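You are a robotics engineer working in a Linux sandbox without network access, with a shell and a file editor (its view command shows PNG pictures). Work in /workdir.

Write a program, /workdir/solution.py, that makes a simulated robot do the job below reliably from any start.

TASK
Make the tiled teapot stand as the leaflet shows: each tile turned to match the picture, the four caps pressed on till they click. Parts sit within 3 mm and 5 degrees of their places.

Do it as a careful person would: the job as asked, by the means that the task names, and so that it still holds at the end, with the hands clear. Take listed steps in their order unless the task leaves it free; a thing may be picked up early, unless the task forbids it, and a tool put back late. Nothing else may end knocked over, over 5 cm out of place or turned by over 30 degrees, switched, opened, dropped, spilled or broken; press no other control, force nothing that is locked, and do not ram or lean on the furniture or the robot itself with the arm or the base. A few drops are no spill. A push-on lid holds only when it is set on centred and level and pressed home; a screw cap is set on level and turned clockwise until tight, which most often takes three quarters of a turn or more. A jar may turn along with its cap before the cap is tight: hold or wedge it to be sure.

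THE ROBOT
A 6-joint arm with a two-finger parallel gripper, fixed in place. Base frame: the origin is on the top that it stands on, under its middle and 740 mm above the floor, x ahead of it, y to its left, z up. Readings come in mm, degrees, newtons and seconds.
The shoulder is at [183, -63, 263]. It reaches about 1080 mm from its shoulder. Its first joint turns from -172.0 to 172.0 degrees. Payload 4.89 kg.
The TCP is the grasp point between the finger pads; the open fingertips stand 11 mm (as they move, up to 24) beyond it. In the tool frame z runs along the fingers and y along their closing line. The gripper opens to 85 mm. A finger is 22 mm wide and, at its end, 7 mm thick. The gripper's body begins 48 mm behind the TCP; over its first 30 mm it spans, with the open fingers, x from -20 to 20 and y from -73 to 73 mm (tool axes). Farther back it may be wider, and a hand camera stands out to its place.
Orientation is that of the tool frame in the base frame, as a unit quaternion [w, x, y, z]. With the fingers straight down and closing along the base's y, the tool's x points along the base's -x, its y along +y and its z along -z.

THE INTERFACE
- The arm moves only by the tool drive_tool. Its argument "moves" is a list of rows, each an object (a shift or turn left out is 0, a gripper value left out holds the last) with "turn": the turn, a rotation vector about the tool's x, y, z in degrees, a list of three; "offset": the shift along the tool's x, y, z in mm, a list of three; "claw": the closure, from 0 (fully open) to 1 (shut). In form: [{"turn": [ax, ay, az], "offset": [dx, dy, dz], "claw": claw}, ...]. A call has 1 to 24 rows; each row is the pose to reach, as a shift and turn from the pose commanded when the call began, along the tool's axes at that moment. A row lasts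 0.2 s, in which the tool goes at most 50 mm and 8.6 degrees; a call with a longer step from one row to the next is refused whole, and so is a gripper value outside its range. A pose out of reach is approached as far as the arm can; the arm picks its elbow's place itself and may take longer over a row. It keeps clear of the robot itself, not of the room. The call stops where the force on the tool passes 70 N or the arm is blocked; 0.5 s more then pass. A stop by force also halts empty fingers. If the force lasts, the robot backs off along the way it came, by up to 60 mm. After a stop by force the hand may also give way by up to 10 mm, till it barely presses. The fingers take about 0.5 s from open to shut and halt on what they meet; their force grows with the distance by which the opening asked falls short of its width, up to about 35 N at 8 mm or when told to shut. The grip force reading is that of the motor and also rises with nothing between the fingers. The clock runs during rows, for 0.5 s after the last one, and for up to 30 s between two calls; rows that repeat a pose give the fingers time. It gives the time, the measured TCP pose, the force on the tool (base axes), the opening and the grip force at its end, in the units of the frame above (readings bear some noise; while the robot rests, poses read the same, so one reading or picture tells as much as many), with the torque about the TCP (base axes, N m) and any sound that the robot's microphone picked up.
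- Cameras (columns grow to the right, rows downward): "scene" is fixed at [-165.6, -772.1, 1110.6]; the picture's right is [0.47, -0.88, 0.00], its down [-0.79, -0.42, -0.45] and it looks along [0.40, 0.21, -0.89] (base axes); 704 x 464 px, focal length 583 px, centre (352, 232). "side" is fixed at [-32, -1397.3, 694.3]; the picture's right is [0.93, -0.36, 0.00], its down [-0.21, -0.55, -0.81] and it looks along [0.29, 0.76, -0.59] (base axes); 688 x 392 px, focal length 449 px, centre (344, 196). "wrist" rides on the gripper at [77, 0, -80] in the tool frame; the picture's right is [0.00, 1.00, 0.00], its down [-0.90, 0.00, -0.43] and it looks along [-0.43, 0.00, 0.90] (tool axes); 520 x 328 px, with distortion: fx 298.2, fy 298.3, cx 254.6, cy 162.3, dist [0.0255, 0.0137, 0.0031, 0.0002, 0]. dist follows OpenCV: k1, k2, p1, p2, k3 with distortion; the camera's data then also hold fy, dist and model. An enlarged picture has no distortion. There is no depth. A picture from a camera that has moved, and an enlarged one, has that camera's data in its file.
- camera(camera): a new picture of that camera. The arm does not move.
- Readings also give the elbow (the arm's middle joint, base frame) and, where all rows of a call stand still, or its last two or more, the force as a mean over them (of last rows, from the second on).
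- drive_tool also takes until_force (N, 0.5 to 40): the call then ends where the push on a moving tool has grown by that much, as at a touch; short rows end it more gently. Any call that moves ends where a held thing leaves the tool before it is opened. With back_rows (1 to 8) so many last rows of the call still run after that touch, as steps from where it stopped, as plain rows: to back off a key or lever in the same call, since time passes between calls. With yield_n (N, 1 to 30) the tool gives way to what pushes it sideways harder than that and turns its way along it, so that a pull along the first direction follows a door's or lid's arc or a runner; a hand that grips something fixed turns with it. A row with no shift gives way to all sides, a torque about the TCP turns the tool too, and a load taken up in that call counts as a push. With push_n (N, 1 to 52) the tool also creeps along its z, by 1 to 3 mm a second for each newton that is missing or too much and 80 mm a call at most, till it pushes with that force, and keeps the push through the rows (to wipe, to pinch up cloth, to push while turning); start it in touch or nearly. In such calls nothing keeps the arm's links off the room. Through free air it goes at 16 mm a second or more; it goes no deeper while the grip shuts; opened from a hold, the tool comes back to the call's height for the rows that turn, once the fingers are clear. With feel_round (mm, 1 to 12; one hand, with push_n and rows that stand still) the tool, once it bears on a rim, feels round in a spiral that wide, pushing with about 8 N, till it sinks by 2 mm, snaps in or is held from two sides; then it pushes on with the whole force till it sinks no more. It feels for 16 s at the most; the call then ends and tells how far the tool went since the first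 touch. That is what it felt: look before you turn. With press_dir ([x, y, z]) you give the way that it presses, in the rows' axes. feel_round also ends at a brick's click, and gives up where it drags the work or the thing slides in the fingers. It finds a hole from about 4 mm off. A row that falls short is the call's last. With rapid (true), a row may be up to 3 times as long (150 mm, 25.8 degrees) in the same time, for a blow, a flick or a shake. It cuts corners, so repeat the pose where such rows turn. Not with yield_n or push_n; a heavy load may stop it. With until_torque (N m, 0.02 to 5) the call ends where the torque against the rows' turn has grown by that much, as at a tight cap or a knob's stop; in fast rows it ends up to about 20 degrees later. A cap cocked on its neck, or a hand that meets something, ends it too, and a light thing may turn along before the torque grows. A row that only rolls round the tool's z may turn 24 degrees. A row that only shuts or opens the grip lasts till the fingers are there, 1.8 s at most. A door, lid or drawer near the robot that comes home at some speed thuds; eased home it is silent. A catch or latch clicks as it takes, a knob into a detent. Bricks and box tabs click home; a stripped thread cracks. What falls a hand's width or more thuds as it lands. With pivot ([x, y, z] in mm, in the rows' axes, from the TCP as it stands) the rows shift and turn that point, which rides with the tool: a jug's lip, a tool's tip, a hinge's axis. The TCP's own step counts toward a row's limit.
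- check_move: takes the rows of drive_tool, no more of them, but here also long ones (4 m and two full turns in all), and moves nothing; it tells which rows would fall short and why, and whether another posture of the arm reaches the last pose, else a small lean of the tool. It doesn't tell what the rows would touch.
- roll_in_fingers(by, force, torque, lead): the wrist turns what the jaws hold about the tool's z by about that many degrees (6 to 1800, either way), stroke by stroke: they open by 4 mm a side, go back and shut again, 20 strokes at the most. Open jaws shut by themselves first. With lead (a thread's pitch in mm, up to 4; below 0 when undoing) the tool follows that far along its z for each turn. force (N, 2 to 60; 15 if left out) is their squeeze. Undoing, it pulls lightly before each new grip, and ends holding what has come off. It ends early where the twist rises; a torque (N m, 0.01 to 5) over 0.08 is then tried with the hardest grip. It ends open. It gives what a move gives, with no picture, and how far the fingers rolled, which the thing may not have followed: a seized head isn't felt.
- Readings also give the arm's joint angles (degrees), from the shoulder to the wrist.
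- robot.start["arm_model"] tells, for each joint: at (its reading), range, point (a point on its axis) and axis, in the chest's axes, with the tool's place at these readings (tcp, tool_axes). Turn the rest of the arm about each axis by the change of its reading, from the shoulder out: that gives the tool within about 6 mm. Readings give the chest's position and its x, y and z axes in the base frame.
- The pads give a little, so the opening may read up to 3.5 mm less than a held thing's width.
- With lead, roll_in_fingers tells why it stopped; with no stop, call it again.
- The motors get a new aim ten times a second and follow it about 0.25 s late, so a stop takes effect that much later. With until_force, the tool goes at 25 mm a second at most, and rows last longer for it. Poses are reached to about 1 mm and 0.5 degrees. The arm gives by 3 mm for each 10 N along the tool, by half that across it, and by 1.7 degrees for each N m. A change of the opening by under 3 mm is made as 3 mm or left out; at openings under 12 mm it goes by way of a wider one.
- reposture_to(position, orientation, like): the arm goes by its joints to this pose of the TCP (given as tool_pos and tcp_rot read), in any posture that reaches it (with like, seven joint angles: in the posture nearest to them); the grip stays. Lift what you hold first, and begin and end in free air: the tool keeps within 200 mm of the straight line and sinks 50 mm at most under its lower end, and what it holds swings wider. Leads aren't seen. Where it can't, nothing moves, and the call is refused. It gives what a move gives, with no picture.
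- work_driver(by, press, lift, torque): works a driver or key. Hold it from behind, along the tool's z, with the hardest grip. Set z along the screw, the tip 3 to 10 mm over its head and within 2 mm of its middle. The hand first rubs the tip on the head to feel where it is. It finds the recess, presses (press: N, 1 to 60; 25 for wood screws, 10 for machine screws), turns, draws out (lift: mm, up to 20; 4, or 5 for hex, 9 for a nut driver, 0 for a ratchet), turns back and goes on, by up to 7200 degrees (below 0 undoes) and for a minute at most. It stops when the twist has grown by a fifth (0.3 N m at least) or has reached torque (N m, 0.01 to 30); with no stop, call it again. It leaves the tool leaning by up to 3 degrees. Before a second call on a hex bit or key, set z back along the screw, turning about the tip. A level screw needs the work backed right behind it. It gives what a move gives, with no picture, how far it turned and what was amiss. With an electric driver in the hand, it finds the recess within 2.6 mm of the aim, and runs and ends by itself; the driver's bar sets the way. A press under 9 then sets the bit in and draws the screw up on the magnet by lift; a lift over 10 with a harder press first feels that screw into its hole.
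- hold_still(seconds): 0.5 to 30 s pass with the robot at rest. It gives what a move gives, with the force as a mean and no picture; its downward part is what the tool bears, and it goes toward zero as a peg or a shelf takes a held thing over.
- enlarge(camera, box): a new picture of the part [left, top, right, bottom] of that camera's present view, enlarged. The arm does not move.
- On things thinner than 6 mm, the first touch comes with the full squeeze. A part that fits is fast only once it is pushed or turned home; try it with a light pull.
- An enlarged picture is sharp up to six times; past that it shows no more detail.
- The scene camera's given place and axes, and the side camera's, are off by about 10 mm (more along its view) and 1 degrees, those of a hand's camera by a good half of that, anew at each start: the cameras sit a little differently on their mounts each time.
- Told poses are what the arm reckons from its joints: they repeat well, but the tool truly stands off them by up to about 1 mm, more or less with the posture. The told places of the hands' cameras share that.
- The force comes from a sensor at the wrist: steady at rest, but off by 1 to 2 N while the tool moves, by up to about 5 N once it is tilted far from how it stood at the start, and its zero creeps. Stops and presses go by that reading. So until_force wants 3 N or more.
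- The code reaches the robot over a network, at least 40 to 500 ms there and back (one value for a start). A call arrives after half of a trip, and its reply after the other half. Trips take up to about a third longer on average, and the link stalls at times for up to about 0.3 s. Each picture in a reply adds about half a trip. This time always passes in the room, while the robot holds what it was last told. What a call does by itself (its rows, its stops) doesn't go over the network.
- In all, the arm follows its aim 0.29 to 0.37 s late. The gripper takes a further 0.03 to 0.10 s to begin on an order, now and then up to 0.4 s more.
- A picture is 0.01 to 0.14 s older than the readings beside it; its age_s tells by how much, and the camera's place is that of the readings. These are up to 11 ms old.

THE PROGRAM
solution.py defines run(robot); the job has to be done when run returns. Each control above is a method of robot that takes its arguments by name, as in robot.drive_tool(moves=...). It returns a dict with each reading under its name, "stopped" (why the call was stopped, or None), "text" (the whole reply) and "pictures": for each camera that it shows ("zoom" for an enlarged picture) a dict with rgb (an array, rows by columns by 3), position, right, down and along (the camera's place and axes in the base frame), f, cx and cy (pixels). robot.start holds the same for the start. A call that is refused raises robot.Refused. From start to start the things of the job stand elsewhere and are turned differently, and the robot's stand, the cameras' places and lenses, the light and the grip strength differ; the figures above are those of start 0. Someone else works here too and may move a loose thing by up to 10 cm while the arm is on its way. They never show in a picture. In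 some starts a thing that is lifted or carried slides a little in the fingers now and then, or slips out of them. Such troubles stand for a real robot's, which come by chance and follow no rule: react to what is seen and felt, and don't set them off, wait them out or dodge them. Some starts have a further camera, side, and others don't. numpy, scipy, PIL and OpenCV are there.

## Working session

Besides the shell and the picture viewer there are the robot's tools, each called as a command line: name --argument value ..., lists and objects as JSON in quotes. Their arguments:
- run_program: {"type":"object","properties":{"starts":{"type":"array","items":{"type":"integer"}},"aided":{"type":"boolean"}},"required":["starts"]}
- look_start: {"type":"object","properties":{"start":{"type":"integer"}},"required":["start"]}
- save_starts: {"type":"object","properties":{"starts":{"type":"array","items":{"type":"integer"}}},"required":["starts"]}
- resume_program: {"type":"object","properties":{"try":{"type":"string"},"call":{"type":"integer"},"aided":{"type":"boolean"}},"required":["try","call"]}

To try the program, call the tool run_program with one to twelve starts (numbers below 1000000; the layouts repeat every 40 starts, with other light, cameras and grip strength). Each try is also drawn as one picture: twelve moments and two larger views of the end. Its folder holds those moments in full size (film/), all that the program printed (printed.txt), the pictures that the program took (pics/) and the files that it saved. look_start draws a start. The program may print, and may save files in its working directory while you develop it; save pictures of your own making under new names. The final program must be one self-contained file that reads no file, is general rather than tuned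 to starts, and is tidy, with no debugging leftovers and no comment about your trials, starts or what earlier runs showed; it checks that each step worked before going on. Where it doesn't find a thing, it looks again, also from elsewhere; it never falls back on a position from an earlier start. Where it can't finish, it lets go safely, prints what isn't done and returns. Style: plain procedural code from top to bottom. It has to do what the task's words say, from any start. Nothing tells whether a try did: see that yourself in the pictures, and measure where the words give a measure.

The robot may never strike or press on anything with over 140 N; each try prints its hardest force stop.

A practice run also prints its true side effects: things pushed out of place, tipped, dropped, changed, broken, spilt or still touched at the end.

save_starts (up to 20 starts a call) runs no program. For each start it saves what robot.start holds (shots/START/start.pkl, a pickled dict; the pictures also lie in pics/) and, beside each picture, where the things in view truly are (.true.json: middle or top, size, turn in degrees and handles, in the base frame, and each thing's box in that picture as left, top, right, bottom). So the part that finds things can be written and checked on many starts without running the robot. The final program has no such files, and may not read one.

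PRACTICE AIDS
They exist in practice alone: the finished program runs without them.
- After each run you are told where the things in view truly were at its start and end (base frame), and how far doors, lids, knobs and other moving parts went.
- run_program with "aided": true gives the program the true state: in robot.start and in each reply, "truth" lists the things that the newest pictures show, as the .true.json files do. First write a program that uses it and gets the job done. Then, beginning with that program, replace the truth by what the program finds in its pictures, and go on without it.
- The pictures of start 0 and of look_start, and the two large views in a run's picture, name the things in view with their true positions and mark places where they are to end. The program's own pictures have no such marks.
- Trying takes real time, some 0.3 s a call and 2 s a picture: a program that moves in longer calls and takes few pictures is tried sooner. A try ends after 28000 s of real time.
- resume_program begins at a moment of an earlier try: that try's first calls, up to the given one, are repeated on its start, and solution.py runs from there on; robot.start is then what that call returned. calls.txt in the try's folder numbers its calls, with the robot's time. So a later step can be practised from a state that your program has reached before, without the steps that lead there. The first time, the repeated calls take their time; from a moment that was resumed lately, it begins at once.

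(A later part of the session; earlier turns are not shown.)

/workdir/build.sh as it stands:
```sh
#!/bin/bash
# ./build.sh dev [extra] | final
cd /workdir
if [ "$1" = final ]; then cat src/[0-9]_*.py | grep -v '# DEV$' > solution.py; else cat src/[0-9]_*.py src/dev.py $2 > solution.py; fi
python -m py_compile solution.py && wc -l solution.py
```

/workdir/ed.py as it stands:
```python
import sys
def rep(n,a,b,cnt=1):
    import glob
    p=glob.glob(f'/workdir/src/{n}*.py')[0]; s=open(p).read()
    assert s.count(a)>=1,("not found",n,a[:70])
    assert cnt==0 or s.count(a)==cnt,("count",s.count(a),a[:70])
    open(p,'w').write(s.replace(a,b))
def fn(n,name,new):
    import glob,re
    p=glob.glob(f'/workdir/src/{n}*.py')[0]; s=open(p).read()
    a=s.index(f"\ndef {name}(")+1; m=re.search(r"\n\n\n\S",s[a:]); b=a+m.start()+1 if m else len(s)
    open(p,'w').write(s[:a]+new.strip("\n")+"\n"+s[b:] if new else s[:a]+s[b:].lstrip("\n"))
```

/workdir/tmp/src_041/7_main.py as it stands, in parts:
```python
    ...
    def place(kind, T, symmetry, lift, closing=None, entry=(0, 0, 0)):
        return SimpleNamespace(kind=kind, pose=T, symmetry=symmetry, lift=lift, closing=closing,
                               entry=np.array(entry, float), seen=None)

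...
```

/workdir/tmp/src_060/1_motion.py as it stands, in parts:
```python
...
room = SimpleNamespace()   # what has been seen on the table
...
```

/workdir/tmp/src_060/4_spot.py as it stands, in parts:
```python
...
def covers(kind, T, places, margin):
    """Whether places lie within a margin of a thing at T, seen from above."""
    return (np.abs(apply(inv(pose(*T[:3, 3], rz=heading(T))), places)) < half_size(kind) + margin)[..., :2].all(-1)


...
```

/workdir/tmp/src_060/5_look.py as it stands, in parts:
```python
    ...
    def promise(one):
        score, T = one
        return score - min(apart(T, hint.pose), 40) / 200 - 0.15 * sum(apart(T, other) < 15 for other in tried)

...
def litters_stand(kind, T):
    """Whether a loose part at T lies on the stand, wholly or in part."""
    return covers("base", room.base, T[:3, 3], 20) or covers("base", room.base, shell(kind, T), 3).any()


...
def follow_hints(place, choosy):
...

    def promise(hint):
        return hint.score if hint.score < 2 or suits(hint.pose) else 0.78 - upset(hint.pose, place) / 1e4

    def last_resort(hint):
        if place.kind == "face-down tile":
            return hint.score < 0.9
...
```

run_program --starts '[345,346,347,348,360,361,362,363,364,365,367,368]'

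```text
start 345: the program ran to its end; ended at 1813 s after 1133 calls; force stops 0; side effects: none; picture: runs/061_start345/film.png
truly, at the start (base frame, mm): slate base middle [335.0, -495.0, 18.0], turned -95.0 degrees; flower tile middle [316.0, -317.0, 16.0], turned -174.0 degrees; border tile middle [220.0, -124.0, 16.0], turned -2.0 degrees; corner tile middle [400.0, -210.0, 16.0], turned -92.0 degrees; border tile middle [327.0, -147.0, 16.0], turned 93.0 degrees; corner tile middle [220.0, -210.0, 16.0], turned 2.0 degrees; border tile middle [397.0, -338.0, 16.0], turned -25.0 degrees; corner tile middle [310.0, -210.0, 16.0], turned 88.0 degrees; border tile middle [459.0, -108.0, 14.0], turned -47.0 degrees; corner tile middle [238.0, -275.0, 16.0], turned 85.0 degrees; frame rail middle [374.0, -924.0, 16.0], turned 8.0 degrees; frame rail middle [361.0, -686.0, 16.0], turned 0.0 degrees; frame rail middle [386.0, -801.0, 16.0], turned -89.0 degrees; frame rail middle [438.0, -800.0, 16.0], turned -89.0 degrees; corner cap middle [199.0, -677.0, 15.0], turned -117.0 degrees; corner cap middle [61.0, -754.0, 6.0], turned -144.0 degrees
truly, at the end (base frame, mm): slate base middle [335.0, -495.0, 18.0], turned -95.0 degrees; flower tile middle [335.0, -496.0, 21.0], turned 175.0 degrees; border tile middle [331.0, -544.0, 21.0], turned -5.0 degrees; corner tile middle [378.0, -548.0, 21.0], turned 85.0 degrees; border tile middle [383.0, -500.0, 21.0], turned 85.0 degrees; corner tile middle [387.0, -451.0, 21.0], turned 175.0 degrees; border tile middle [340.0, -447.0, 21.0], turned 175.0 degrees; corner tile middle [283.0, -539.0, 21.0], turned -5.0 degrees; border tile middle [287.0, -490.0, 21.0], turned -95.0 degrees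; corner tile middle [292.0, -443.0, 21.0], turned -95.0 degrees; frame rail middle [342.0, -413.0, 21.0], turned 175.0 degrees; frame rail middle [327.0, -577.0, 21.0], turned -5.0 degrees; frame rail middle [416.0, -502.0, 21.0], turned -95.0 degrees; frame rail middle [253.0, -487.0, 21.0], turned 85.0 degrees; corner cap middle [424.0, -421.0, 35.0], turned -93.0 degrees; corner cap middle [245.0, -569.0, 35.0], turned 58.0 degrees
A step failed: the rail is out of the hand's reach.
A step failed: the arm did not get there: stopped in row 10: the held thing left the tool; the commanded pose is now the measured one.
A step failed: the fingers met something on their way round the border tile.
A step failed: the corner tile did not come up cleanly.
A step failed: the fingers met something on their way round the corner tile.
A step failed: the cap is no longer where it was seen.
The stand is finished.

start 346: the program ran to its end; ended at 1358 s after 863 calls; force stops 0; side effects: none; picture: runs/061_start346/film.png
truly, at the start (base frame, mm): slate base middle [282.0, -541.0, 18.0], turned -80.0 degrees; flower tile middle [310.0, -346.0, 16.0], turned -87.0 degrees; border tile middle [220.0, -174.0, 16.0], turned -2.0 degrees; corner tile middle [400.0, -260.0, 16.0], turned -92.0 degrees; border tile middle [296.0, -171.0, 16.0], turned -54.0 degrees; corner tile middle [220.0, -260.0, 16.0], turned 2.0 degrees; border tile middle [388.0, -358.0, 16.0], turned -179.0 degrees; corner tile middle [310.0, -260.0, 16.0], turned 88.0 degrees; border tile middle [438.0, -150.0, 16.0], turned -127.0 degrees; corner tile middle [237.0, -387.0, 16.0], turned 5.0 degrees; frame rail middle [273.0, -842.0, 16.0], turned -88.0 degrees; frame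 rail middle [331.0, -981.0, 15.0], turned 84.0 degrees; frame rail middle [382.0, -839.0, 16.0], turned -88.0 degrees; frame rail middle [434.0, -837.0, 16.0], turned -88.0 degrees; corner cap middle [223.0, -715.0, 15.0], turned 137.0 degrees; corner cap middle [188.0, -892.0, 15.0], turned 163.0 degrees
truly, at the end (base frame, mm): slate base middle [282.0, -542.0, 18.0], turned -80.0 degrees; flower tile middle [282.0, -542.0, 21.0], turned -80.0 degrees; border tile middle [330.0, -534.0, 21.0], turned 100.0 degrees; corner tile middle [322.0, -487.0, 21.0], turned -170.0 degrees; border tile middle [290.0, -589.0, 21.0], turned 10.0 degrees; corner tile middle [227.0, -502.0, 21.0], turned -80.0 degrees; border tile middle [234.0, -550.0, 21.0], turned -80.0 degrees; corner tile middle [243.0, -598.0, 21.0], turned 10.0 degrees; border tile middle [274.0, -494.0, 21.0], turned -170.0 degrees; corner tile middle [337.0, -582.0, 21.0], turned 100.0 degrees; frame rail middle [268.0, -461.0, 21.0], turned -170.0 degrees; frame rail middle [296.0, -623.0, 21.0], turned 10.0 degrees; frame rail middle [363.0, -528.0, 21.0], turned -80.0 degrees; frame rail middle [201.0, -555.0, 21.0], turned -80.0 degrees; corner cap middle [377.0, -608.0, 35.0], turned -64.0 degrees; corner cap middle [187.0, -475.0, 35.0], turned 38.0 degrees
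A step failed: the border tile is no longer where it was seen.
The stand is finished.

start 347: the program ran to its end; ended at 1302 s after 981 calls; force stops 0; side effects: none; picture: runs/061_start347/film.png
truly, at the start (base frame, mm): slate base middle [298.0, -552.0, 18.0], turned -85.0 degrees; flower tile middle [326.0, -396.0, 14.0], turned -116.0 degrees; border tile middle [220.0, -174.0, 16.0], turned -2.0 degrees; corner tile middle [429.0, -237.0, 16.0], turned 26.0 degrees; border tile middle [323.0, -205.0, 16.0], turned 60.0 degrees; corner tile middle [220.0, -260.0, 16.0], turned 2.0 degrees; border tile middle [443.0, -327.0, 16.0], turned -110.0 degrees; corner tile middle [338.0, -282.0, 16.0], turned -83.0 degrees; border tile middle [430.0, -143.0, 16.0], turned 134.0 degrees; corner tile middle [240.0, -321.0, 16.0], turned 179.0 degrees; frame rail middle [262.0, -828.0, 16.0], turned -90.0 degrees; frame rail middle [300.0, -867.0, 16.0], turned 89.0 degrees; frame rail middle [371.0, -828.0, 16.0], turned -90.0 degrees; frame rail middle [423.0, -828.0, 16.0], turned -90.0 degrees; corner cap middle [122.0, -719.0, 6.0], turned -141.0 degrees; corner cap middle [177.0, -883.0, 15.0], turned -156.0 degrees
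truly, at the end (base frame, mm): slate base middle [244.0, -583.0, 18.0], turned -84.0 degrees; flower tile middle [243.0, -583.0, 21.0], turned -84.0 degrees; border tile middle [248.0, -631.0, 21.0], turned 6.0 degrees; corner tile middle [191.0, -540.0, 21.0], turned -84.0 degrees; border tile middle [196.0, -588.0, 21.0], turned -84.0 degrees; corner tile middle [201.0, -636.0, 21.0], turned 6.0 degrees; border tile middle [238.0, -535.0, 21.0], turned -174.0 degrees; corner tile middle [286.0, -530.0, 21.0], turned -174.0 degrees; border tile middle [291.0, -578.0, 21.0], turned 96.0 degrees; corner tile middle [296.0, -626.0, 21.0], turned 96.0 degrees; frame rail middle [252.0, -665.0, 21.0], turned -174.0 degrees; frame rail middle [235.0, -502.0, 21.0], turned 6.0 degrees; frame rail middle [326.0, -575.0, 21.0], turned 96.0 degrees; frame rail middle [162.0, -592.0, 21.0], turned -84.0 degrees; corner cap middle [317.0, -493.0, 35.0], turned -105.0 degrees; corner cap middle [171.0, -674.0, 35.0], turned 1.0 degrees
A step failed: the pictures of the base do not agree.
A step failed: the arm did not get there: stopped in row 9: the held thing left the tool; the commanded pose is now the measured one.
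A step failed: the arm did not get there: stopped in row 11: the held thing left the tool; the commanded pose is now the measured one.
A step failed: the arm stopped on its way: stopped in row 6: the held thing left the tool; the commanded pose is now the measured one.
The stand is finished.

start 348: the program ran to its end; ended at 1232 s after 872 calls; force stops 0; side effects: none; picture: runs/061_start348/film.png
truly, at the start (base frame, mm): slate base middle [342.0, -548.0, 18.0], turned -87.0 degrees; flower tile middle [329.0, -342.0, 16.0], turned 76.0 degrees; border tile middle [219.0, -166.0, 16.0], turned 0.0 degrees; corner tile middle [375.0, -212.0, 16.0], turned 179.0 degrees; border tile middle [309.0, -162.0, 16.0], turned -84.0 degrees; corner tile middle [223.0, -252.0, 16.0], turned 4.0 degrees; border tile middle [426.0, -337.0, 16.0], turned 20.0 degrees; corner tile middle [313.0, -248.0, 16.0], turned 90.0 degrees; border tile middle [423.0, -132.0, 16.0], turned -48.0 degrees; corner tile middle [227.0, -338.0, 16.0], turned -176.0 degrees; frame rail middle [265.0, -823.0, 16.0], turned -91.0 degrees; frame rail middle [317.0, -824.0, 16.0], turned -91.0 degrees; frame rail middle [374.0, -825.0, 16.0], turned -91.0 degrees; frame rail middle [426.0, -826.0, 16.0], turned -91.0 degrees; corner cap middle [125.0, -712.0, 6.0], turned -32.0 degrees; corner cap middle [140.0, -986.0, 6.0], turned -144.0 degrees
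truly, at the end (base frame, mm): slate base middle [342.0, -549.0, 18.0], turned -87.0 degrees; flower tile middle [342.0, -549.0, 21.0], turned 94.0 degrees; border tile middle [339.0, -501.0, 21.0], turned -177.0 degrees; corner tile middle [291.0, -503.0, 21.0], turned -87.0 degrees; border tile middle [390.0, -545.0, 21.0], turned 94.0 degrees; corner tile middle [393.0, -594.0, 21.0], turned 94.0 degrees; border tile middle [346.0, -598.0, 21.0], turned 4.0 degrees; corner tile middle [387.0, -497.0, 21.0], turned -176.0 degrees; border tile middle [294.0, -551.0, 21.0], turned -86.0 degrees; corner tile middle [298.0, -600.0, 21.0], turned 4.0 degrees; frame rail middle [337.0, -466.0, 21.0], turned -176.0 degrees; frame rail middle [347.0, -631.0, 21.0], turned -177.0 degrees; frame rail middle [260.0, -554.0, 21.0], turned -87.0 degrees; frame rail middle [425.0, -544.0, 21.0], turned -87.0 degrees; corner cap middle [429.0, -625.0, 35.0], turned 119.0 degrees; corner cap middle [265.0, -635.0, 35.0], turned 99.0 degrees
A step failed: the fingers met something on their way round the border tile.
The stand is finished.

start 360: the program ran to its end; ended at 1449 s after 1054 calls; force stops 0; side effects: none; picture: runs/061_start360/film.png
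truly, at the start (base frame, mm): slate base middle [341.0, -581.0, 18.0], turned -98.0 degrees; flower tile middle [321.0, -348.0, 16.0], turned -174.0 degrees; border tile middle [220.0, -174.0, 16.0], turned -2.0 degrees; corner tile middle [459.0, -262.0, 14.0], turned 127.0 degrees; border tile middle [287.0, -189.0, 16.0], turned -1.0 degrees; corner tile middle [220.0, -260.0, 16.0], turned 2.0 degrees; border tile middle [443.0, -361.0, 16.0], turned -10.0 degrees; corner tile middle [326.0, -256.0, 16.0], turned -15.0 degrees; border tile middle [397.0, -124.0, 14.0], turned 64.0 degrees; corner tile middle [220.0, -346.0, 16.0], turned -178.0 degrees; frame rail middle [268.0, -841.0, 16.0], turned -93.0 degrees; frame rail middle [313.0, -949.0, 16.0], turned -81.0 degrees; frame rail middle [376.0, -846.0, 16.0], turned -93.0 degrees; frame rail middle [428.0, -849.0, 16.0], turned -93.0 degrees; corner cap middle [243.0, -720.0, 15.0], turned -6.0 degrees; corner cap middle [94.0, -863.0, 6.0], turned -66.0 degrees
truly, at the end (base frame, mm): 
A step failed: the arm did not get there: stopped in row 8: the held thing left the tool; the commanded pose is now the measured one.
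A step failed: the cap is no longer where it was seen.
The stand is finished.

start 361: the program ran to its end; ended at 1454 s after 949 calls; force stops 0; side effects: none; picture: runs/061_start361/film.png
truly, at the start (base frame, mm): slate base middle [347.0, -564.0, 18.0], turned -105.0 degrees; flower tile middle [296.0, -376.0, 16.0], turned 95.0 degrees; border tile middle [220.0, -174.0, 16.0], turned -2.0 degrees; corner tile middle [461.0, -243.0, 13.0], turned 117.0 degrees; border tile middle [313.0, -222.0, 16.0], turned -107.0 degrees; corner tile middle [220.0, -260.0, 16.0], turned 2.0 degrees; border tile middle [395.0, -377.0, 16.0], turned -11.0 degrees; corner tile middle [299.0, -290.0, 16.0], turned 4.0 degrees; border tile middle [421.0, -125.0, 15.0], turned -121.0 degrees; corner tile middle [220.0, -346.0, 16.0], turned -178.0 degrees; frame rail middle [273.0, -858.0, 16.0], turned -85.0 degrees; frame rail middle [341.0, -807.0, 16.0], turned 98.0 degrees; frame rail middle [382.0, -850.0, 16.0], turned -85.0 degrees; frame rail middle [434.0, -846.0, 16.0], turned -85.0 degrees; corner cap middle [185.0, -768.0, 15.0], turned -153.0 degrees; corner cap middle [191.0, -908.0, 15.0], turned 123.0 degrees
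truly, at the end (base frame, mm): slate base middle [347.0, -564.0, 18.0], turned -105.0 degrees; flower tile middle [348.0, -563.0, 21.0], turned 75.0 degrees; border tile middle [394.0, -575.0, 21.0], turned 75.0 degrees; corner tile middle [288.0, -597.0, 21.0], turned -15.0 degrees; border tile middle [335.0, -609.0, 21.0], turned -15.0 degrees; corner tile middle [381.0, -622.0, 21.0], turned 75.0 degrees; border tile middle [360.0, -516.0, 21.0], turned 165.0 degrees; corner tile middle [314.0, -504.0, 21.0], turned -105.0 degrees; border tile middle [301.0, -551.0, 21.0], turned -105.0 degrees; corner tile middle [407.0, -529.0, 21.0], turned 165.0 degrees; frame rail middle [326.0, -643.0, 21.0], turned 165.0 degrees; frame rail middle [369.0, -484.0, 21.0], turned -15.0 degrees; frame rail middle [427.0, -585.0, 21.0], turned -105.0 degrees; frame rail middle [268.0, -543.0, 21.0], turned -105.0 degrees; corner cap middle [247.0, -622.0, 35.0], turned 88.0 degrees; corner cap middle [405.0, -664.0, 35.0], turned -43.0 degrees
A step failed: the corner tile is no longer where it was seen.
A step failed: the fingers met something on their way round the corner tile.
A step failed: the fingers met something on their way round the corner tile.
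A step failed: the fingers met something on their way round the corner tile.
The stand is finished.

start 362: the program ran to its end; ended at 1559 s after 982 calls; force stops 0; side effects: none; picture: runs/061_start362/film.png
truly, at the start (base frame, mm): slate base middle [343.0, -537.0, 18.0], turned -92.0 degrees; flower tile middle [351.0, -330.0, 16.0], turned 88.0 degrees; border tile middle [220.0, -174.0, 16.0], turned -2.0 degrees; corner tile middle [444.0, -245.0, 16.0], turned -69.0 degrees; border tile middle [301.0, -153.0, 16.0], turned -142.0 degrees; corner tile middle [223.0, -282.0, 16.0], turned -179.0 degrees; border tile middle [426.0, -393.0, 15.0], turned -82.0 degrees; corner tile middle [310.0, -260.0, 16.0], turned 88.0 degrees; border tile middle [443.0, -167.0, 16.0], turned 74.0 degrees; corner tile middle [220.0, -346.0, 16.0], turned -178.0 degrees; frame rail middle [270.0, -830.0, 16.0], turned -87.0 degrees; frame rail middle [333.0, -900.0, 16.0], turned 102.0 degrees; frame rail middle [379.0, -824.0, 16.0], turned -87.0 degrees; frame rail middle [431.0, -822.0, 16.0], turned -87.0 degrees; corner cap middle [116.0, -771.0, 6.0], turned 168.0 degrees; corner cap middle [120.0, -820.0, 6.0], turned 111.0 degrees
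truly, at the end (base frame, mm): slate base middle [343.0, -537.0, 18.0], turned -92.0 degrees; flower tile middle [343.0, -537.0, 21.0], turned 88.0 degrees; border tile middle [342.0, -586.0, 21.0], turned -1.0 degrees; corner tile middle [294.0, -584.0, 21.0], turned -2.0 degrees; border tile middle [391.0, -538.0, 21.0], turned 88.0 degrees; corner tile middle [391.0, -587.0, 21.0], turned 88.0 degrees; border tile middle [295.0, -535.0, 21.0], turned -92.0 degrees; corner tile middle [297.0, -487.0, 21.0], turned -92.0 degrees; border tile middle [345.0, -489.0, 21.0], turned 178.0 degrees; corner tile middle [393.0, -490.0, 21.0], turned 178.0 degrees; frame rail middle [346.0, -455.0, 21.0], turned 178.0 degrees; frame rail middle [341.0, -619.0, 21.0], turned -2.0 degrees; frame rail middle [425.0, -539.0, 21.0], turned -92.0 degrees; frame rail middle [261.0, -534.0, 21.0], turned -92.0 degrees; corner cap middle [428.0, -457.0, 35.0], turned -13.0 degrees; corner cap middle [264.0, -452.0, 35.0], turned 20.0 degrees
A step failed: the corner tile is no longer where it was seen.
The stand is finished.

start 363: the program ran to its end; ended at 1479 s after 1014 calls; force stops 0; side effects: none; picture: runs/061_start363/film.png
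truly, at the start (base frame, mm): slate base middle [296.0, -555.0, 18.0], turned 77.0 degrees; flower tile middle [239.0, -767.0, 16.0], turned -127.0 degrees; border tile middle [380.0, -920.0, 16.0], turned -178.0 degrees; corner tile middle [169.0, -837.0, 16.0], turned 178.0 degrees; border tile middle [307.0, -947.0, 16.0], turned -100.0 degrees; corner tile middle [374.0, -834.0, 16.0], turned -174.0 degrees; border tile middle [165.0, -761.0, 16.0], turned -76.0 degrees; corner tile middle [284.0, -841.0, 16.0], turned -88.0 degrees; border tile middle [156.0, -912.0, 16.0], turned -41.0 degrees; corner tile middle [367.0, -748.0, 16.0], turned 6.0 degrees; frame rail middle [336.0, -238.0, 16.0], turned 90.0 degrees; frame rail middle [284.0, -238.0, 16.0], turned 90.0 degrees; frame rail middle [227.0, -238.0, 16.0], turned 90.0 degrees; frame rail middle [175.0, -238.0, 16.0], turned 90.0 degrees; corner cap middle [416.0, -343.0, 15.0], turned 52.0 degrees; corner cap middle [502.0, -282.0, 6.0], turned 136.0 degrees
truly, at the end (base frame, mm): slate base middle [296.0, -554.0, 18.0], turned 77.0 degrees; flower tile middle [296.0, -554.0, 21.0], turned 167.0 degrees; border tile middle [307.0, -507.0, 21.0], turned 167.0 degrees; corner tile middle [260.0, -496.0, 21.0], turned -103.0 degrees; border tile middle [285.0, -601.0, 21.0], turned -13.0 degrees; corner tile middle [354.0, -518.0, 21.0], turned 167.0 degrees; border tile middle [249.0, -543.0, 21.0], turned -103.0 degrees; corner tile middle [238.0, -590.0, 21.0], turned -13.0 degrees; border tile middle [343.0, -565.0, 21.0], turned 77.0 degrees; corner tile middle [331.0, -612.0, 21.0], turned 77.0 degrees; frame rail middle [316.0, -475.0, 21.0], turned 167.0 degrees; frame rail middle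 [278.0, -634.0, 21.0], turned 167.0 degrees; frame rail middle [377.0, -573.0, 21.0], turned 77.0 degrees; frame rail middle [216.0, -535.0, 21.0], turned 77.0 degrees; corner cap middle [236.0, -456.0, 35.0], turned -37.0 degrees; corner cap middle [357.0, -653.0, 35.0], turned 17.0 degrees
A step failed: the fingers missed the rail.
The stand is finished.

start 364: the program ran to its end; ended at 1965 s after 1141 calls; force stops 0; side effects: none; picture: runs/061_start364/film.png
truly, at the start (base frame, mm): slate base middle [347.0, -540.0, 18.0], turned -98.0 degrees; flower tile middle [304.0, -381.0, 16.0], turned 80.0 degrees; border tile middle [220.0, -174.0, 16.0], turned -2.0 degrees; corner tile middle [458.0, -155.0, 13.0], turned -87.0 degrees; border tile middle [316.0, -200.0, 16.0], turned -173.0 degrees; corner tile middle [220.0, -260.0, 16.0], turned 2.0 degrees; border tile middle [392.0, -306.0, 16.0], turned -147.0 degrees; corner tile middle [302.0, -291.0, 16.0], turned 37.0 degrees; border tile middle [386.0, -186.0, 16.0], turned 10.0 degrees; corner tile middle [220.0, -346.0, 16.0], turned -178.0 degrees; frame rail middle [281.0, -825.0, 16.0], turned -92.0 degrees; frame rail middle [333.0, -827.0, 16.0], turned -92.0 degrees; frame rail middle [390.0, -830.0, 16.0], turned -92.0 degrees; frame rail middle [442.0, -832.0, 16.0], turned -92.0 degrees; corner cap middle [133.0, -722.0, 6.0], turned -16.0 degrees; corner cap middle [147.0, -984.0, 6.0], turned 25.0 degrees
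truly, at the end (base frame, mm): slate base middle [347.0, -540.0, 18.0], turned -98.0 degrees; flower tile middle [348.0, -541.0, 21.0], turned -8.0 degrees; border tile middle [341.0, -589.0, 21.0], turned -8.0 degrees; corner tile middle [389.0, -595.0, 21.0], turned 82.0 degrees; border tile middle [354.0, -493.0, 21.0], turned 172.0 degrees; corner tile middle [307.0, -486.0, 21.0], turned -98.0 degrees; border tile middle [395.0, -547.0, 21.0], turned 82.0 degrees; corner tile middle [402.0, -499.0, 21.0], turned 172.0 degrees; border tile middle [300.0, -534.0, 21.0], turned -98.0 degrees; corner tile middle [293.0, -582.0, 21.0], turned -8.0 degrees; frame rail middle [336.0, -622.0, 21.0], turned 172.0 degrees; frame rail middle [359.0, -459.0, 21.0], turned -8.0 degrees; frame rail middle [429.0, -552.0, 21.0], turned -98.0 degrees; frame rail middle [266.0, -529.0, 21.0], turned 82.0 degrees; corner cap middle [255.0, -610.0, 35.0], turned -174.0 degrees; corner cap middle [440.0, -470.0, 35.0], turned 107.0 degrees
A step failed: the arm stopped on its way: stopped in row 7: the held thing left the tool; the commanded pose is now the measured one.
A step failed: the arm did not get there: stopped in row 11: the held thing left the tool; the commanded pose is now the measured one.
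A step failed: the fingers missed the rail.
A step failed: the rail is no longer where it was seen.
The stand is finished.

start 365: the program ran to its end; ended at 1706 s after 1061 calls; force stops 0; side effects: none; picture: runs/061_start365/film.png
truly, at the start (base frame, mm): slate base middle [412.0, 89.0, 18.0], turned -38.0 degrees; flower tile middle [266.0, 219.0, 16.0], turned 17.0 degrees; border tile middle [66.0, 245.0, 16.0], turned 43.0 degrees; corner tile middle [258.0, 325.0, 16.0], turned -119.0 degrees; border tile middle [91.0, 344.0, 13.0], turned 131.0 degrees; corner tile middle [127.0, 184.0, 16.0], turned 47.0 degrees; border tile middle [367.0, 265.0, 16.0], turned -136.0 degrees; corner tile middle [156.0, 305.0, 16.0], turned -82.0 degrees; border tile middle [194.0, 372.0, 16.0], turned -43.0 degrees; corner tile middle [188.0, 123.0, 16.0], turned -133.0 degrees; frame rail middle [572.0, -199.0, 16.0], turned -44.0 degrees; frame rail middle [609.0, -162.0, 16.0], turned -44.0 degrees; frame rail middle [648.0, -121.0, 16.0], turned -44.0 degrees; frame rail middle [685.0, -84.0, 16.0], turned -44.0 degrees; corner cap middle [453.0, -152.0, 15.0], turned 81.0 degrees; corner cap middle [425.0, -287.0, 6.0], turned 130.0 degrees
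truly, at the end (base frame, mm): slate base middle [412.0, 89.0, 18.0], turned -38.0 degrees; flower tile middle [411.0, 90.0, 21.0], turned 52.0 degrees; border tile middle [373.0, 119.0, 21.0], turned -128.0 degrees; corner tile middle [344.0, 81.0, 21.0], turned -38.0 degrees; border tile middle [441.0, 128.0, 21.0], turned 142.0 degrees; corner tile middle [420.0, 22.0, 21.0], turned 52.0 degrees; border tile middle [382.0, 52.0, 21.0], turned -38.0 degrees; corner tile middle [479.0, 98.0, 21.0], turned 142.0 degrees; border tile middle [449.0, 60.0, 21.0], turned 52.0 degrees; corner tile middle [402.0, 158.0, 21.0], turned -128.0 degrees; frame rail middle [347.0, 140.0, 21.0], turned 52.0 degrees; frame rail middle [477.0, 39.0, 21.0], turned -128.0 degrees; frame rail middle [462.0, 154.0, 21.0], turned -38.0 degrees; frame rail middle [361.0, 24.0, 21.0], turned -38.0 degrees; corner cap middle [527.0, 103.0, 35.0], turned -17.0 degrees; corner cap middle [426.0, -26.0, 35.0], turned -13.0 degrees
A step failed: the rail is no longer where it was seen.
The stand is finished.

start 367: the program ran to its end; ended at 1868 s after 1177 calls; force stops 0; side effects: none; picture: runs/061_start367/film.png
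truly, at the start (base frame, mm): slate base middle [409.0, 25.0, 18.0], turned -46.0 degrees; flower tile middle [242.0, 168.0, 16.0], turned -113.0 degrees; border tile middle [66.0, 245.0, 16.0], turned 43.0 degrees; corner tile middle [297.0, 351.0, 14.0], turned -166.0 degrees; border tile middle [128.0, 336.0, 16.0], turned 155.0 degrees; corner tile middle [127.0, 184.0, 16.0], turned 47.0 degrees; border tile middle [331.0, 189.0, 13.0], turned -113.0 degrees; corner tile middle [191.0, 248.0, 16.0], turned 133.0 degrees; border tile middle [216.0, 412.0, 16.0], turned 118.0 degrees; corner tile middle [188.0, 123.0, 16.0], turned -133.0 degrees; frame rail middle [563.0, -191.0, 16.0], turned -44.0 degrees; frame rail middle [600.0, -154.0, 16.0], turned -44.0 degrees; frame rail middle [640.0, -113.0, 16.0], turned -44.0 degrees; frame rail middle [676.0, -76.0, 16.0], turned -44.0 degrees; corner cap middle [409.0, -226.0, 6.0], turned -1.0 degrees; corner cap middle [613.0, -306.0, 15.0], turned 139.0 degrees
truly, at the end (base frame, mm): slate base middle [409.0, 25.0, 18.0], turned -46.0 degrees; flower tile middle [409.0, 25.0, 21.0], turned -136.0 degrees; border tile middle [443.0, 58.0, 21.0], turned 134.0 degrees; corner tile middle [477.0, 23.0, 21.0], turned 134.0 degrees; border tile middle [442.0, -10.0, 21.0], turned 44.0 degrees; corner tile middle [407.0, -43.0, 21.0], turned 44.0 degrees; border tile middle [373.0, -9.0, 21.0], turned -46.0 degrees; corner tile middle [340.0, 27.0, 21.0], turned -46.0 degrees; border tile middle [375.0, 59.0, 21.0], turned -136.0 degrees; corner tile middle [409.0, 93.0, 21.0], turned -136.0 degrees; frame rail middle [466.0, -34.0, 21.0], turned 44.0 degrees; frame rail middle [352.0, 84.0, 21.0], turned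 44.0 degrees; frame rail middle [350.0, -33.0, 21.0], turned -46.0 degrees; frame rail middle [468.0, 82.0, 21.0], turned -46.0 degrees; corner cap middle [293.0, 26.0, 35.0], turned -61.0 degrees; corner cap middle [407.0, -91.0, 35.0], turned 77.0 degrees
The stand is finished.

start 368: the program ran to its end; ended at 1629 s after 926 calls; force stops 0; side effects: none; picture: runs/061_start368/film.png
truly, at the start (base frame, mm): slate base middle [276.0, -556.0, 18.0], turned 89.0 degrees; flower tile middle [308.0, -706.0, 15.0], turned -54.0 degrees; border tile middle [380.0, -926.0, 16.0], turned 178.0 degrees; corner tile middle [200.0, -840.0, 16.0], turned 88.0 degrees; border tile middle [309.0, -968.0, 16.0], turned -30.0 degrees; corner tile middle [380.0, -840.0, 16.0], turned -178.0 degrees; border tile middle [180.0, -767.0, 16.0], turned 155.0 degrees; corner tile middle [290.0, -840.0, 16.0], turned -92.0 degrees; border tile middle [162.0, -919.0, 16.0], turned -89.0 degrees; corner tile middle [380.0, -754.0, 16.0], turned 2.0 degrees; frame rail middle [340.0, -260.0, 16.0], turned 90.0 degrees; frame rail middle [288.0, -260.0, 16.0], turned 90.0 degrees; frame rail middle [231.0, -260.0, 16.0], turned 90.0 degrees; frame rail middle [179.0, -260.0, 16.0], turned 90.0 degrees; corner cap middle [440.0, -348.0, 10.0], turned 171.0 degrees; corner cap middle [537.0, -281.0, 6.0], turned -102.0 degrees
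truly, at the end (base frame, mm): slate base middle [275.0, -555.0, 18.0], turned 89.0 degrees; flower tile middle [275.0, -556.0, 21.0], turned -91.0 degrees; border tile middle [323.0, -557.0, 21.0], turned 89.0 degrees; corner tile middle [226.0, -604.0, 21.0], turned -1.0 degrees; border tile middle [227.0, -555.0, 21.0], turned -91.0 degrees; corner tile middle [322.0, -605.0, 21.0], turned 89.0 degrees; border tile middle [276.0, -508.0, 21.0], turned 179.0 degrees; corner tile middle [228.0, -507.0, 21.0], turned -91.0 degrees; border tile middle [274.0, -605.0, 21.0], turned -1.0 degrees; corner tile middle [324.0, -508.0, 21.0], turned 179.0 degrees; frame rail middle [276.0, -474.0, 21.0], turned 179.0 degrees; frame rail middle [274.0, -638.0, 21.0], turned 179.0 degrees; frame rail middle [193.0, -554.0, 21.0], turned 89.0 degrees; frame rail middle [357.0, -557.0, 21.0], turned 89.0 degrees; corner cap middle [192.0, -636.0, 35.0], turned 33.0 degrees; corner cap middle [359.0, -475.0, 35.0], turned 47.0 degrees
A step failed: the arm stopped on its way: stopped in row 8: the held thing left the tool; the commanded pose is now the measured one.
The stand is finished.
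```

```bash
cd /workdir; ./build.sh final; for r in 345 361 348 364; do echo == $r; grep -n TROUBLE runs/061_start$r/log.txt | cut -c1-100; done; t=$(grep "did not come up" runs/061_start345/log.txt | awk -F'[][|]' '{print $2+0}'); ./lg 061_start345 $((t-25)) $((t+60)) 150; echo; t=$(grep "no longer" runs/061_start361/log.txt | awk -F'[][|]' '{print $2+0}'); ./lg 061_start361 $((t-12)) $((t+75)) 150
```

```text
1919 solution.py
== 345
43:[ 300| 51] TROUBLE the rail is out of the hand's reach
61:[ 368| 62] TROUBLE the arm did not get there: stopped in row 10: the held thing left the tool; th
170:[ 732|119] TROUBLE the fingers met something on their way round the border tile
212:[ 913|144] TROUBLE the corner tile did not come up cleanly
219:[ 930|148] TROUBLE the fingers met something on their way round the corner tile
400:[1588|236] TROUBLE the cap is no longer where it was seen
== 361
111:[ 582| 97] TROUBLE the corner tile is no longer where it was seen
118:[ 596|101] TROUBLE the fingers met something on their way round the corner tile
143:[ 637|111] TROUBLE the fingers met something on their way round the corner tile
168:[ 671|118] TROUBLE the fingers met something on their way round the corner tile
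== 348
61:[ 308| 60] TROUBLE the fingers met something on their way round the border tile
== 364
14:[ 193| 31] TROUBLE the arm stopped on its way: stopped in row 7: the held thing left the tool; th
39:[ 307| 48] TROUBLE the arm did not get there: stopped in row 11: the held thing left the tool; th
76:[ 353| 57] TROUBLE the fingers missed the rail
136:[ 508| 86] TROUBLE the rail is no longer where it was seen
[ 891|140] placed border tile [ 0.54 -0.12 0.06] [-0.04 0.55 0.01] q 1.0
[ 891|140] ===== corner tile [48. 48.] call 561
[ 895|141] examine corner tile [ 220.76 -209.1 20. ] 0.93 [(0.93, 70), (0.92, 90), (0.88, 2)]
[ 898|143] -> [ 220.3 -209.98 15.64] yaw -178.06 tilt 0.0 q 1.0 
[ 898|143] plan cost 283.43 yaw 91.94 lean 10.0 stance [ 0. 10. 0.] False room 14.73
[ 903|144] pregrasp [-0.02 0.09 0.11 -0.04 0.01 0.06] 1.0
[ 908|144] gripped 48.0 of 47.44 force [-0.7 0. 7.3] [-0.85 -0.17 -0.54 0.07 -0.34 0.08]
[ 913|144] TROUBLE the corner tile did not come up cleanly
[ 913|144] ===== corner tile [48. 48.] call 579
[ 915|145] examine corner tile [ 220.3 -209.98 15.64] 2.0 [(0.93, 68), (0.93, 0), (0.85, 90)]
[ 919|147] -> [ 220.47 -209.94 15.89] yaw -178.14 tilt 0.0 q 1.0 
[ 919|147] plan cost 312.04 yaw -178.14 lean 20.0 stance [ 0. 20. 0.] False room 25.73
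[ 925|148] pregrasp [0.03 0.35 0.03 0.11 0.18 0.03] 0.98
[ 930|148] TROUBLE the fingers met something on their way round the corner tile
[ 930|148] ===== corner tile [48. 48.] call 593
[ 941|152] base check [-0.25 -0.01 0.01] 1.0
[ 952|154] placed flower tile [ 0.88 -0.73 -0.18] [-0.02 -0.05 -0. ] q 0.94
[ 952|154] placed border tile [ 0.45 0.56 -0.15] [-0.16 -0.1 -0.19] q 1.0
[ 952|154] placed border tile [ 0.16 -1.41 -0.09] [ 0.19 -0.26 0.05] q 1.0
[ 952|154] placed border tile [ 1.03 -0.96 0.04] [-0.04 -0.37 -0.03] q 1.0
[ 952|154] placed border tile [ 0.71 -0.25 -0.25] [0.1 0.07 0.03] q 1.0
[ 952|154] placed corner tile [-1.76 0.95 -0.06] [ 0.83 -0.5 -1.06] q 0.09
[ 952|154] placed corner tile [-7.58 4.69 0.01] [ 0.03 -0.38 1.43] q 0.17
[ 952|154] placed corner tile [-9.95 6.34 -0.08] [-0.62 -0.18 3.6 ] q 0.17
[ 952|154] placed corner tile [-0.82 0.94 -0.07] [-0.29 0.76 -3.74] q 0.13
[ 952|154] placed corner tile [ 4.21 2.44 -0.13] [ 0.54 1.04 -0.45] q 0.19
[ 952|154] placed corner tile [ 9.94 4.64 -0.12] [-0.39 0.69 0.1 ] q 0.19
[ 952|154] placed corner tile [ 1.62 -0.18 -0.18] [ 0.6 0.22 -1.39] q 0.1
[ 952|154] placed corner tile [-4.03 6.65 -0.15] [ 0.59 -0.19 -4.14] q 0.17
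[ 952|154] placed corner tile [-7.71 12.68 -0.16] [ 0.32 -0.32 -8.26] q 0.18
[ 952|154] placed corner tile [-1.83 -0.85 -0.1 ] [-0.08 -1.18 -2.51] q 0.08
[ 952|154] placed corner tile [-8. -1.56 0.1 ] [-0.64 -0.32 8.85] q 0.16
[ 952|154] placed corner tile [8.51 9.84 0.08] [-0.72 0.2 8.21] q 0.15
[ 958|155] placed border tile [ 0.82 -0.82 0.02] [-0.11 0.21 -0. ] q 1.0
[ 962|156] examine corner tile [ 220.47 -209.94 15.89] 2.0 [(0.93, 0), (0.92, 68), (0.61, 49)]
[ 965|158] -> [ 221.28 -210.29 16.19] yaw -178.14 tilt 0.0 q 1.0 
[ 965|158] plan cost 368.45 yaw 91.86 lean 10.0 stance [ 0. 10. 0.] False room 16.89
[ 972|159] pregrasp [ 0.7 -0.63 -0.33 -0.08 0.06 0.04] 1.0

[ 573| 94] examine corner tile [ 219.9 -259.9 20. ] 0.94 [(0.94, 88), (0.92, 87), (0.74, 2)]
[ 576| 96] -> [ 220.2 -346.17 15.42] yaw 1.88 tilt 0.0 q 1.0 
[ 576| 96] plan cost 182.74 yaw 91.88 lean 0.0 stance [0. 0. 0.] True room 63.82
[ 582| 97] pregrasp [0. 0. 0. 0. 0. 0.] 0.0
[ 582| 97] TROUBLE the corner tile is no longer where it was seen
[ 582| 97] ===== corner tile [48. 48.] call 391
[ 584| 98] examine corner tile [ 220.2 -346.17 15.42] 2.0 [(0.9, 30), (0.66, 100), (0.62, 179)]
[ 587|100] -> [ 239.59 -322.75 14.81] yaw 5.56 tilt 0.0 q 1.0 
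[ 587|100] plan cost 177.88 yaw 95.56 lean 0.0 stance [0. 0. 0.] True room 56.99
[ 591|101] pregrasp [ 0.12 0.23 0.53 0.03 0.01 -0.01] 1.0
[ 596|101] TROUBLE the fingers met something on their way round the corner tile
[ 596|101] ===== corner tile [48. 48.] call 405
[ 606|105] base check [-0.03 0.42 0.09] 0.95
[ 616|107] placed flower tile [ 0.12 1.26 -0.01] [ 0.01 -0.08 0.07] q 0.94
[ 616|107] placed border tile [0.46 1.37 0.01] [-0.09 -0.05 -0.07] q 0.99
[ 616|107] placed border tile [0.26 1.09 0.05] [ 0.13 -0.15 0.26] q 1.0
[ 616|107] placed border tile [0.32 0.99 0.04] [-0.01 -0.06 -0.17] q 1.0
[ 616|107] placed border tile [-0.04 0.36 -0.05] [ 0.06 -0.01 -0.02] q 1.0
[ 616|107] placed corner tile [-2.71 -0.24 -0.18] [ 0.79 -0.35 -1.83] q 0.07
[ 616|107] placed corner tile [-5.78 2.19 -0.04] [ 0.71 -0.55 -5.57] q 0.14
[ 616|107] placed corner tile [-8.44 8.27 -0.18] [0.15 0.19 8.28] q 0.16
[ 616|107] placed corner tile [-18.16 -0.99 -0.06] [-1.34 1.88 0.53] q 0.11
[ 616|107] placed corner tile [ 7.35 1.91 -0.09] [-0.44 0.51 6.35] q 0.14
[ 616|107] placed corner tile [10.47 7.81 -0.14] [-0.6 0.38 -5.88] q 0.19
[ 616|107] placed corner tile [ 4.08 -0.94 -0.12] [-0.13 0.09 0.77] q 0.1
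[ 616|107] placed corner tile [ 0.47 6.38 -0.07] [ 0.74 -0.22 8.16] q 0.16
[ 616|107] placed corner tile [12.28 -6.54 0.05] [ 0.18 -0.32 6.74] q 0.23
[ 616|107] placed corner tile [-2.75 -2.05 0.02] [-0.15 -0.13 -4.92] q 0.1
[ 616|107] placed corner tile [-5.6 -1. -0.01] [-0.73 0.21 0.69] q 0.18
[ 616|107] placed corner tile [-8.3 -3.9 0.08] [-0.31 -0.2 -3.37] q 0.19
[ 624|108] examine corner tile [ 239.59 -322.75 14.81] 2.0 [(0.93, 66), (0.93, 0), (0.71, 128), (0.7, 66), (0.6, 121)]
[ 626|110] -> [ 239.52 -322.87 15.33] yaw 5.56 tilt 0.0 q 1.0 
[ 626|110] plan cost 280.93 yaw -174.44 lean 0.0 stance [0. 0. 0.] False room 91.45
[ 632|111] pregrasp [-0.21 0.37 -0.08 -0. -0.16 0. ] 1.0
[ 637|111] TROUBLE the fingers met something on their way round the corner tile
[ 637|111] ===== corner tile [48. 48.] call 438
[ 640|112] base check [ 0.03 -0.24 0.05] 0.97
[ 650|114] placed flower tile [ 0.23 1.22 -0.56] [-0.05 0.02 0.09] q 0.94
[ 650|114] placed border tile [ 0.57 1.48 -0.48] [-0.19 -0.36 -0.09] q 1.0
[ 650|114] placed border tile [ 0.43 0.96 -0.43] [ 0.23 -0.53 0.29] q 1.0
[ 650|114] placed border tile [ 0.49 0.95 -0.44] [-0.03 -0.22 -0.14] q 1.0
[ 650|114] placed border tile [ 0.02 0.35 -0.65] [0.05 0.23 0.05] q 1.0
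[ 650|114] placed corner tile [ 0.71 -2.99 -0.21] [ 0.53 -0.06 3.73] q 0.11
[ 650|114] placed corner tile [-6.67 5.24 -0.15] [-0.52 -0.54 1.52] q 0.17
[ 650|114] placed corner tile [-5.76 6.16 -0.01] [ 0.44 -0.52 5.08] q 0.15
[ 650|114] placed corner tile [ 1.48 1.2 -0.14] [-0.11 0.18 -0.45] q 0.1
[ 650|114] placed corner tile [ 5.36 2.89 -0.1 ] [ 1.4 -0.26 2.06] q 0.12
[ 650|114] placed corner tile [10.39 6.53 0.06] [-0.26 0.19 -2.31] q 0.18
[ 650|114] placed corner tile [-9.35 0.48 0.1 ] [-0.76 0.77 3.28] q 0.09
[ 650|114] placed corner tile [7.64 1.65 0.01] [-0.24 -0.05 -9.95] q 0.15
[ 650|114] placed corner tile [10.96 -4.36 -0.08] [ 0.48 -0.56 1.54] q 0.19
[ 650|114] placed corner tile [-0.08 1.23 -0.3 ] [ 1.97 -0.81 -0.03] q 0.07
[ 650|114] placed corner tile [-6.61 -2.71 -0.15] [ 0.47 0.3 -1.78] q 0.16
[ 650|114] placed corner tile [-9.85 -3.38 -0.13] [ 0.39 0.84 -0. ] q 0.16
[ 657|115] examine corner tile [ 239.52 -322.87 15.33] 2.0 [(0.93, 0), (0.92, 69), (0.9, 67), (0.67, 119)]
```

```bash
cd /workdir; ./lg 061_start364 300 540 140 | grep -v -e placed -e "free spot" | head -48; t=$(grep "missed" runs/061_start363/log.txt | awk -F'[][|]' '{print $2+0}'); echo; ./lg 061_start363 $((t-12)) $((t+12)) 140
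```

```text
[ 304| 48] gripped 17.9 of 18.0 force [0.4 1.3 1.9] [-0.45 -0.22 0.5 -0.16 0. 0.05]
[ 307| 48] !! stopped in row 11: the held thing left the tool; the commanded pose is now the measured one
[ 307| 48] TROUBLE the arm did not get there: stopped in row 11: the held thing left the tool; the commanded pose is now the measured one
[ 309| 48] ===== rail [ 0. -82.] call 167
[ 319| 51] base check [-0.17 0.07 0.03] 0.89
[ 336| 54] examine rail [ 280.08 -825.85 10. ] 3.0 [(0.96, 4)]
[ 340| 56] -> [ 284.31 -827.87 16.81] yaw 87.92 tilt 0.0 q 0.96 
[ 340| 56] plan cost 214.02 yaw 87.92 lean 0.0 stance [0. 0. 0.] True room 212.47
[ 346| 57] pregrasp [ 0.59 -0.08 0.15 0.01 0.08 -0.04] 0.8
[ 352| 57] gripped 4.6 of 18.0 force [0.1 0.9 0.6] [-0.21 0.13 0.07 0.24 0.08 0.19]
[ 353| 57] TROUBLE the fingers missed the rail
[ 353| 57] ===== rail [ 0. -82.] call 199
[ 357| 58] base check [-0.03 -0.28 0.1 ] 0.91
[ 374| 61] examine rail [ 284.31 -827.87 16.81] 2.0 [(0.83, 65), (0.62, 112)]
[ 379| 63] -> [ 343.81 -851.86 16.86] yaw 84.67 tilt 0.0 q 0.95 
[ 379| 63] plan cost 199.37 yaw 84.67 lean 0.0 stance [0. 0. 0.] True room 179.48
[ 384| 64] pregrasp [ 0.29 -0.37 0.12 0.01 0.13 -0.11] 0.8
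[ 390| 64] gripped 17.9 of 18.0 force [0.1 0.5 0.8] [-0.05 -0.27 -0.32 0.25 0.23 0.1 ]
[ 393| 65] held [ 0.02 -0.04 0.05] [0.22 0.09 0.01] at [-20.93 0.09 19.34] q 0.91 w 17.9 
[ 397| 66] base check [0.4 0.17 0.37] 0.85
[ 423| 71] held [-0. -0.59 0.03] [-0.14 0.01 0.01] at [-21.07 0.1 19.36] q 0.91 w 17.9 
[ 427| 71] lined up 0 [-0.05 -0.2 -0.06 -0.51]
[ 431| 71] lowered [-0.32 -0.39 0.99 -0.18 0.3 -0.1 ] F [0.8 0.1 1.5] [0.0, 0.24, 0.01]
[ 440| 71] rail top 28.58 0.58 [0.2 1.2 1.1]
[ 447| 71] rail top 28.48 0.48 [0. 0.5 0.5]
[ 451| 72] base check [ 0.03 0.08 -0.06] 0.85
[ 462| 73] ===== rail [ 0. 82.] call 264
[ 466| 74] examine rail [ 390.15 -835.84 14. ] 0.99 [(0.98, 4), (0.85, 54)]
[ 470| 76] -> [ 388.85 -830.17 16.78] yaw 86.43 tilt 180.0 q 0.9 
[ 474| 77] examine rail [ 443.22 -838.05 14. ] 0.99 [(0.98, 4), (0.94, 52)]
[ 479| 79] -> [ 441.36 -833.08 17.59] yaw 87.87 tilt 180.0 q 0.96 
[ 483| 80] examine rail [ 388.83 -864.33 14. ] 0.79 [(0.97, 34), (0.91, 63)]
[ 487| 82] -> [ 388.77 -830.42 16.88] yaw 86.73 tilt 180.0 q 0.89 
[ 492| 83] examine rail [ 95.96 -551.65 9.73] 2.0 [(0.99, 4)]
[ 496| 85] -> [ 95.4 -552.53 11.61] yaw 121.53 tilt 90.0 q 0.7 
[ 496| 85] plan cost 293.32 yaw -58.47 lean 0.0 stance [50. 0. 0.] False room 335.54
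[ 508| 86] pregrasp [ 0.69 -3.39 1.21 0.11 0.78 0.25] 0.97
[ 508| 86] TROUBLE the rail is no longer where it was seen
[ 508| 86] ===== rail [ 0. 82.] call 297
[ 520| 87] examine rail [ 95.4 -552.53 11.61] 2.0 [(0.99, 3)]
[ 523| 89] -> [ 94.95 -552.43 12.3 ] yaw 121.26 tilt 90.34 q 0.59 
[ 533| 90] examine rail [ 95.4 -552.53 11.61] 2.0 [(0.95, 4)]
[ 536| 92] -> [ 96.68 -551.92 9.2 ] yaw 122.33 tilt 90.0 q 0.92 
[ 536| 92] plan cost 297.99 yaw 122.33 lean 0.0 stance [-50. 0. 0.] False room 246.16

[1095|189] pregrasp [ 0.08 0.19 -0.19 -0.01 -0.15 0.19] 0.75
[1100|189] gripped 3.4 of 18.0 force [-0.8 0.6 0.2] [ 0.09 -1.03 0.55 0.09 -0.02 0.09]
[1101|189] TROUBLE the fingers missed the rail
[1101|189] ===== rail [82. 0.] call 767
[1105|190] base check [-0.03 -0.12 0.12] 0.96
```

```bash
cd /workdir; python - <<'E'
from ed import *
rep(5,'''    def promise(hint):
        return hint.score if hint.score < 2''','''    def promise(hint):
        failed_grips = sum(covers(place.kind, hint.pose, grip[:3, 3], 10) for grip in room.bad_grips)
        if failed_grips > 1 and not litters_stand(place.kind, hint.pose):
            return min(hint.score, 0.75)
        return hint.score if hint.score < 2''')
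E
./build.sh dev
```

```text
2020 solution.py
```

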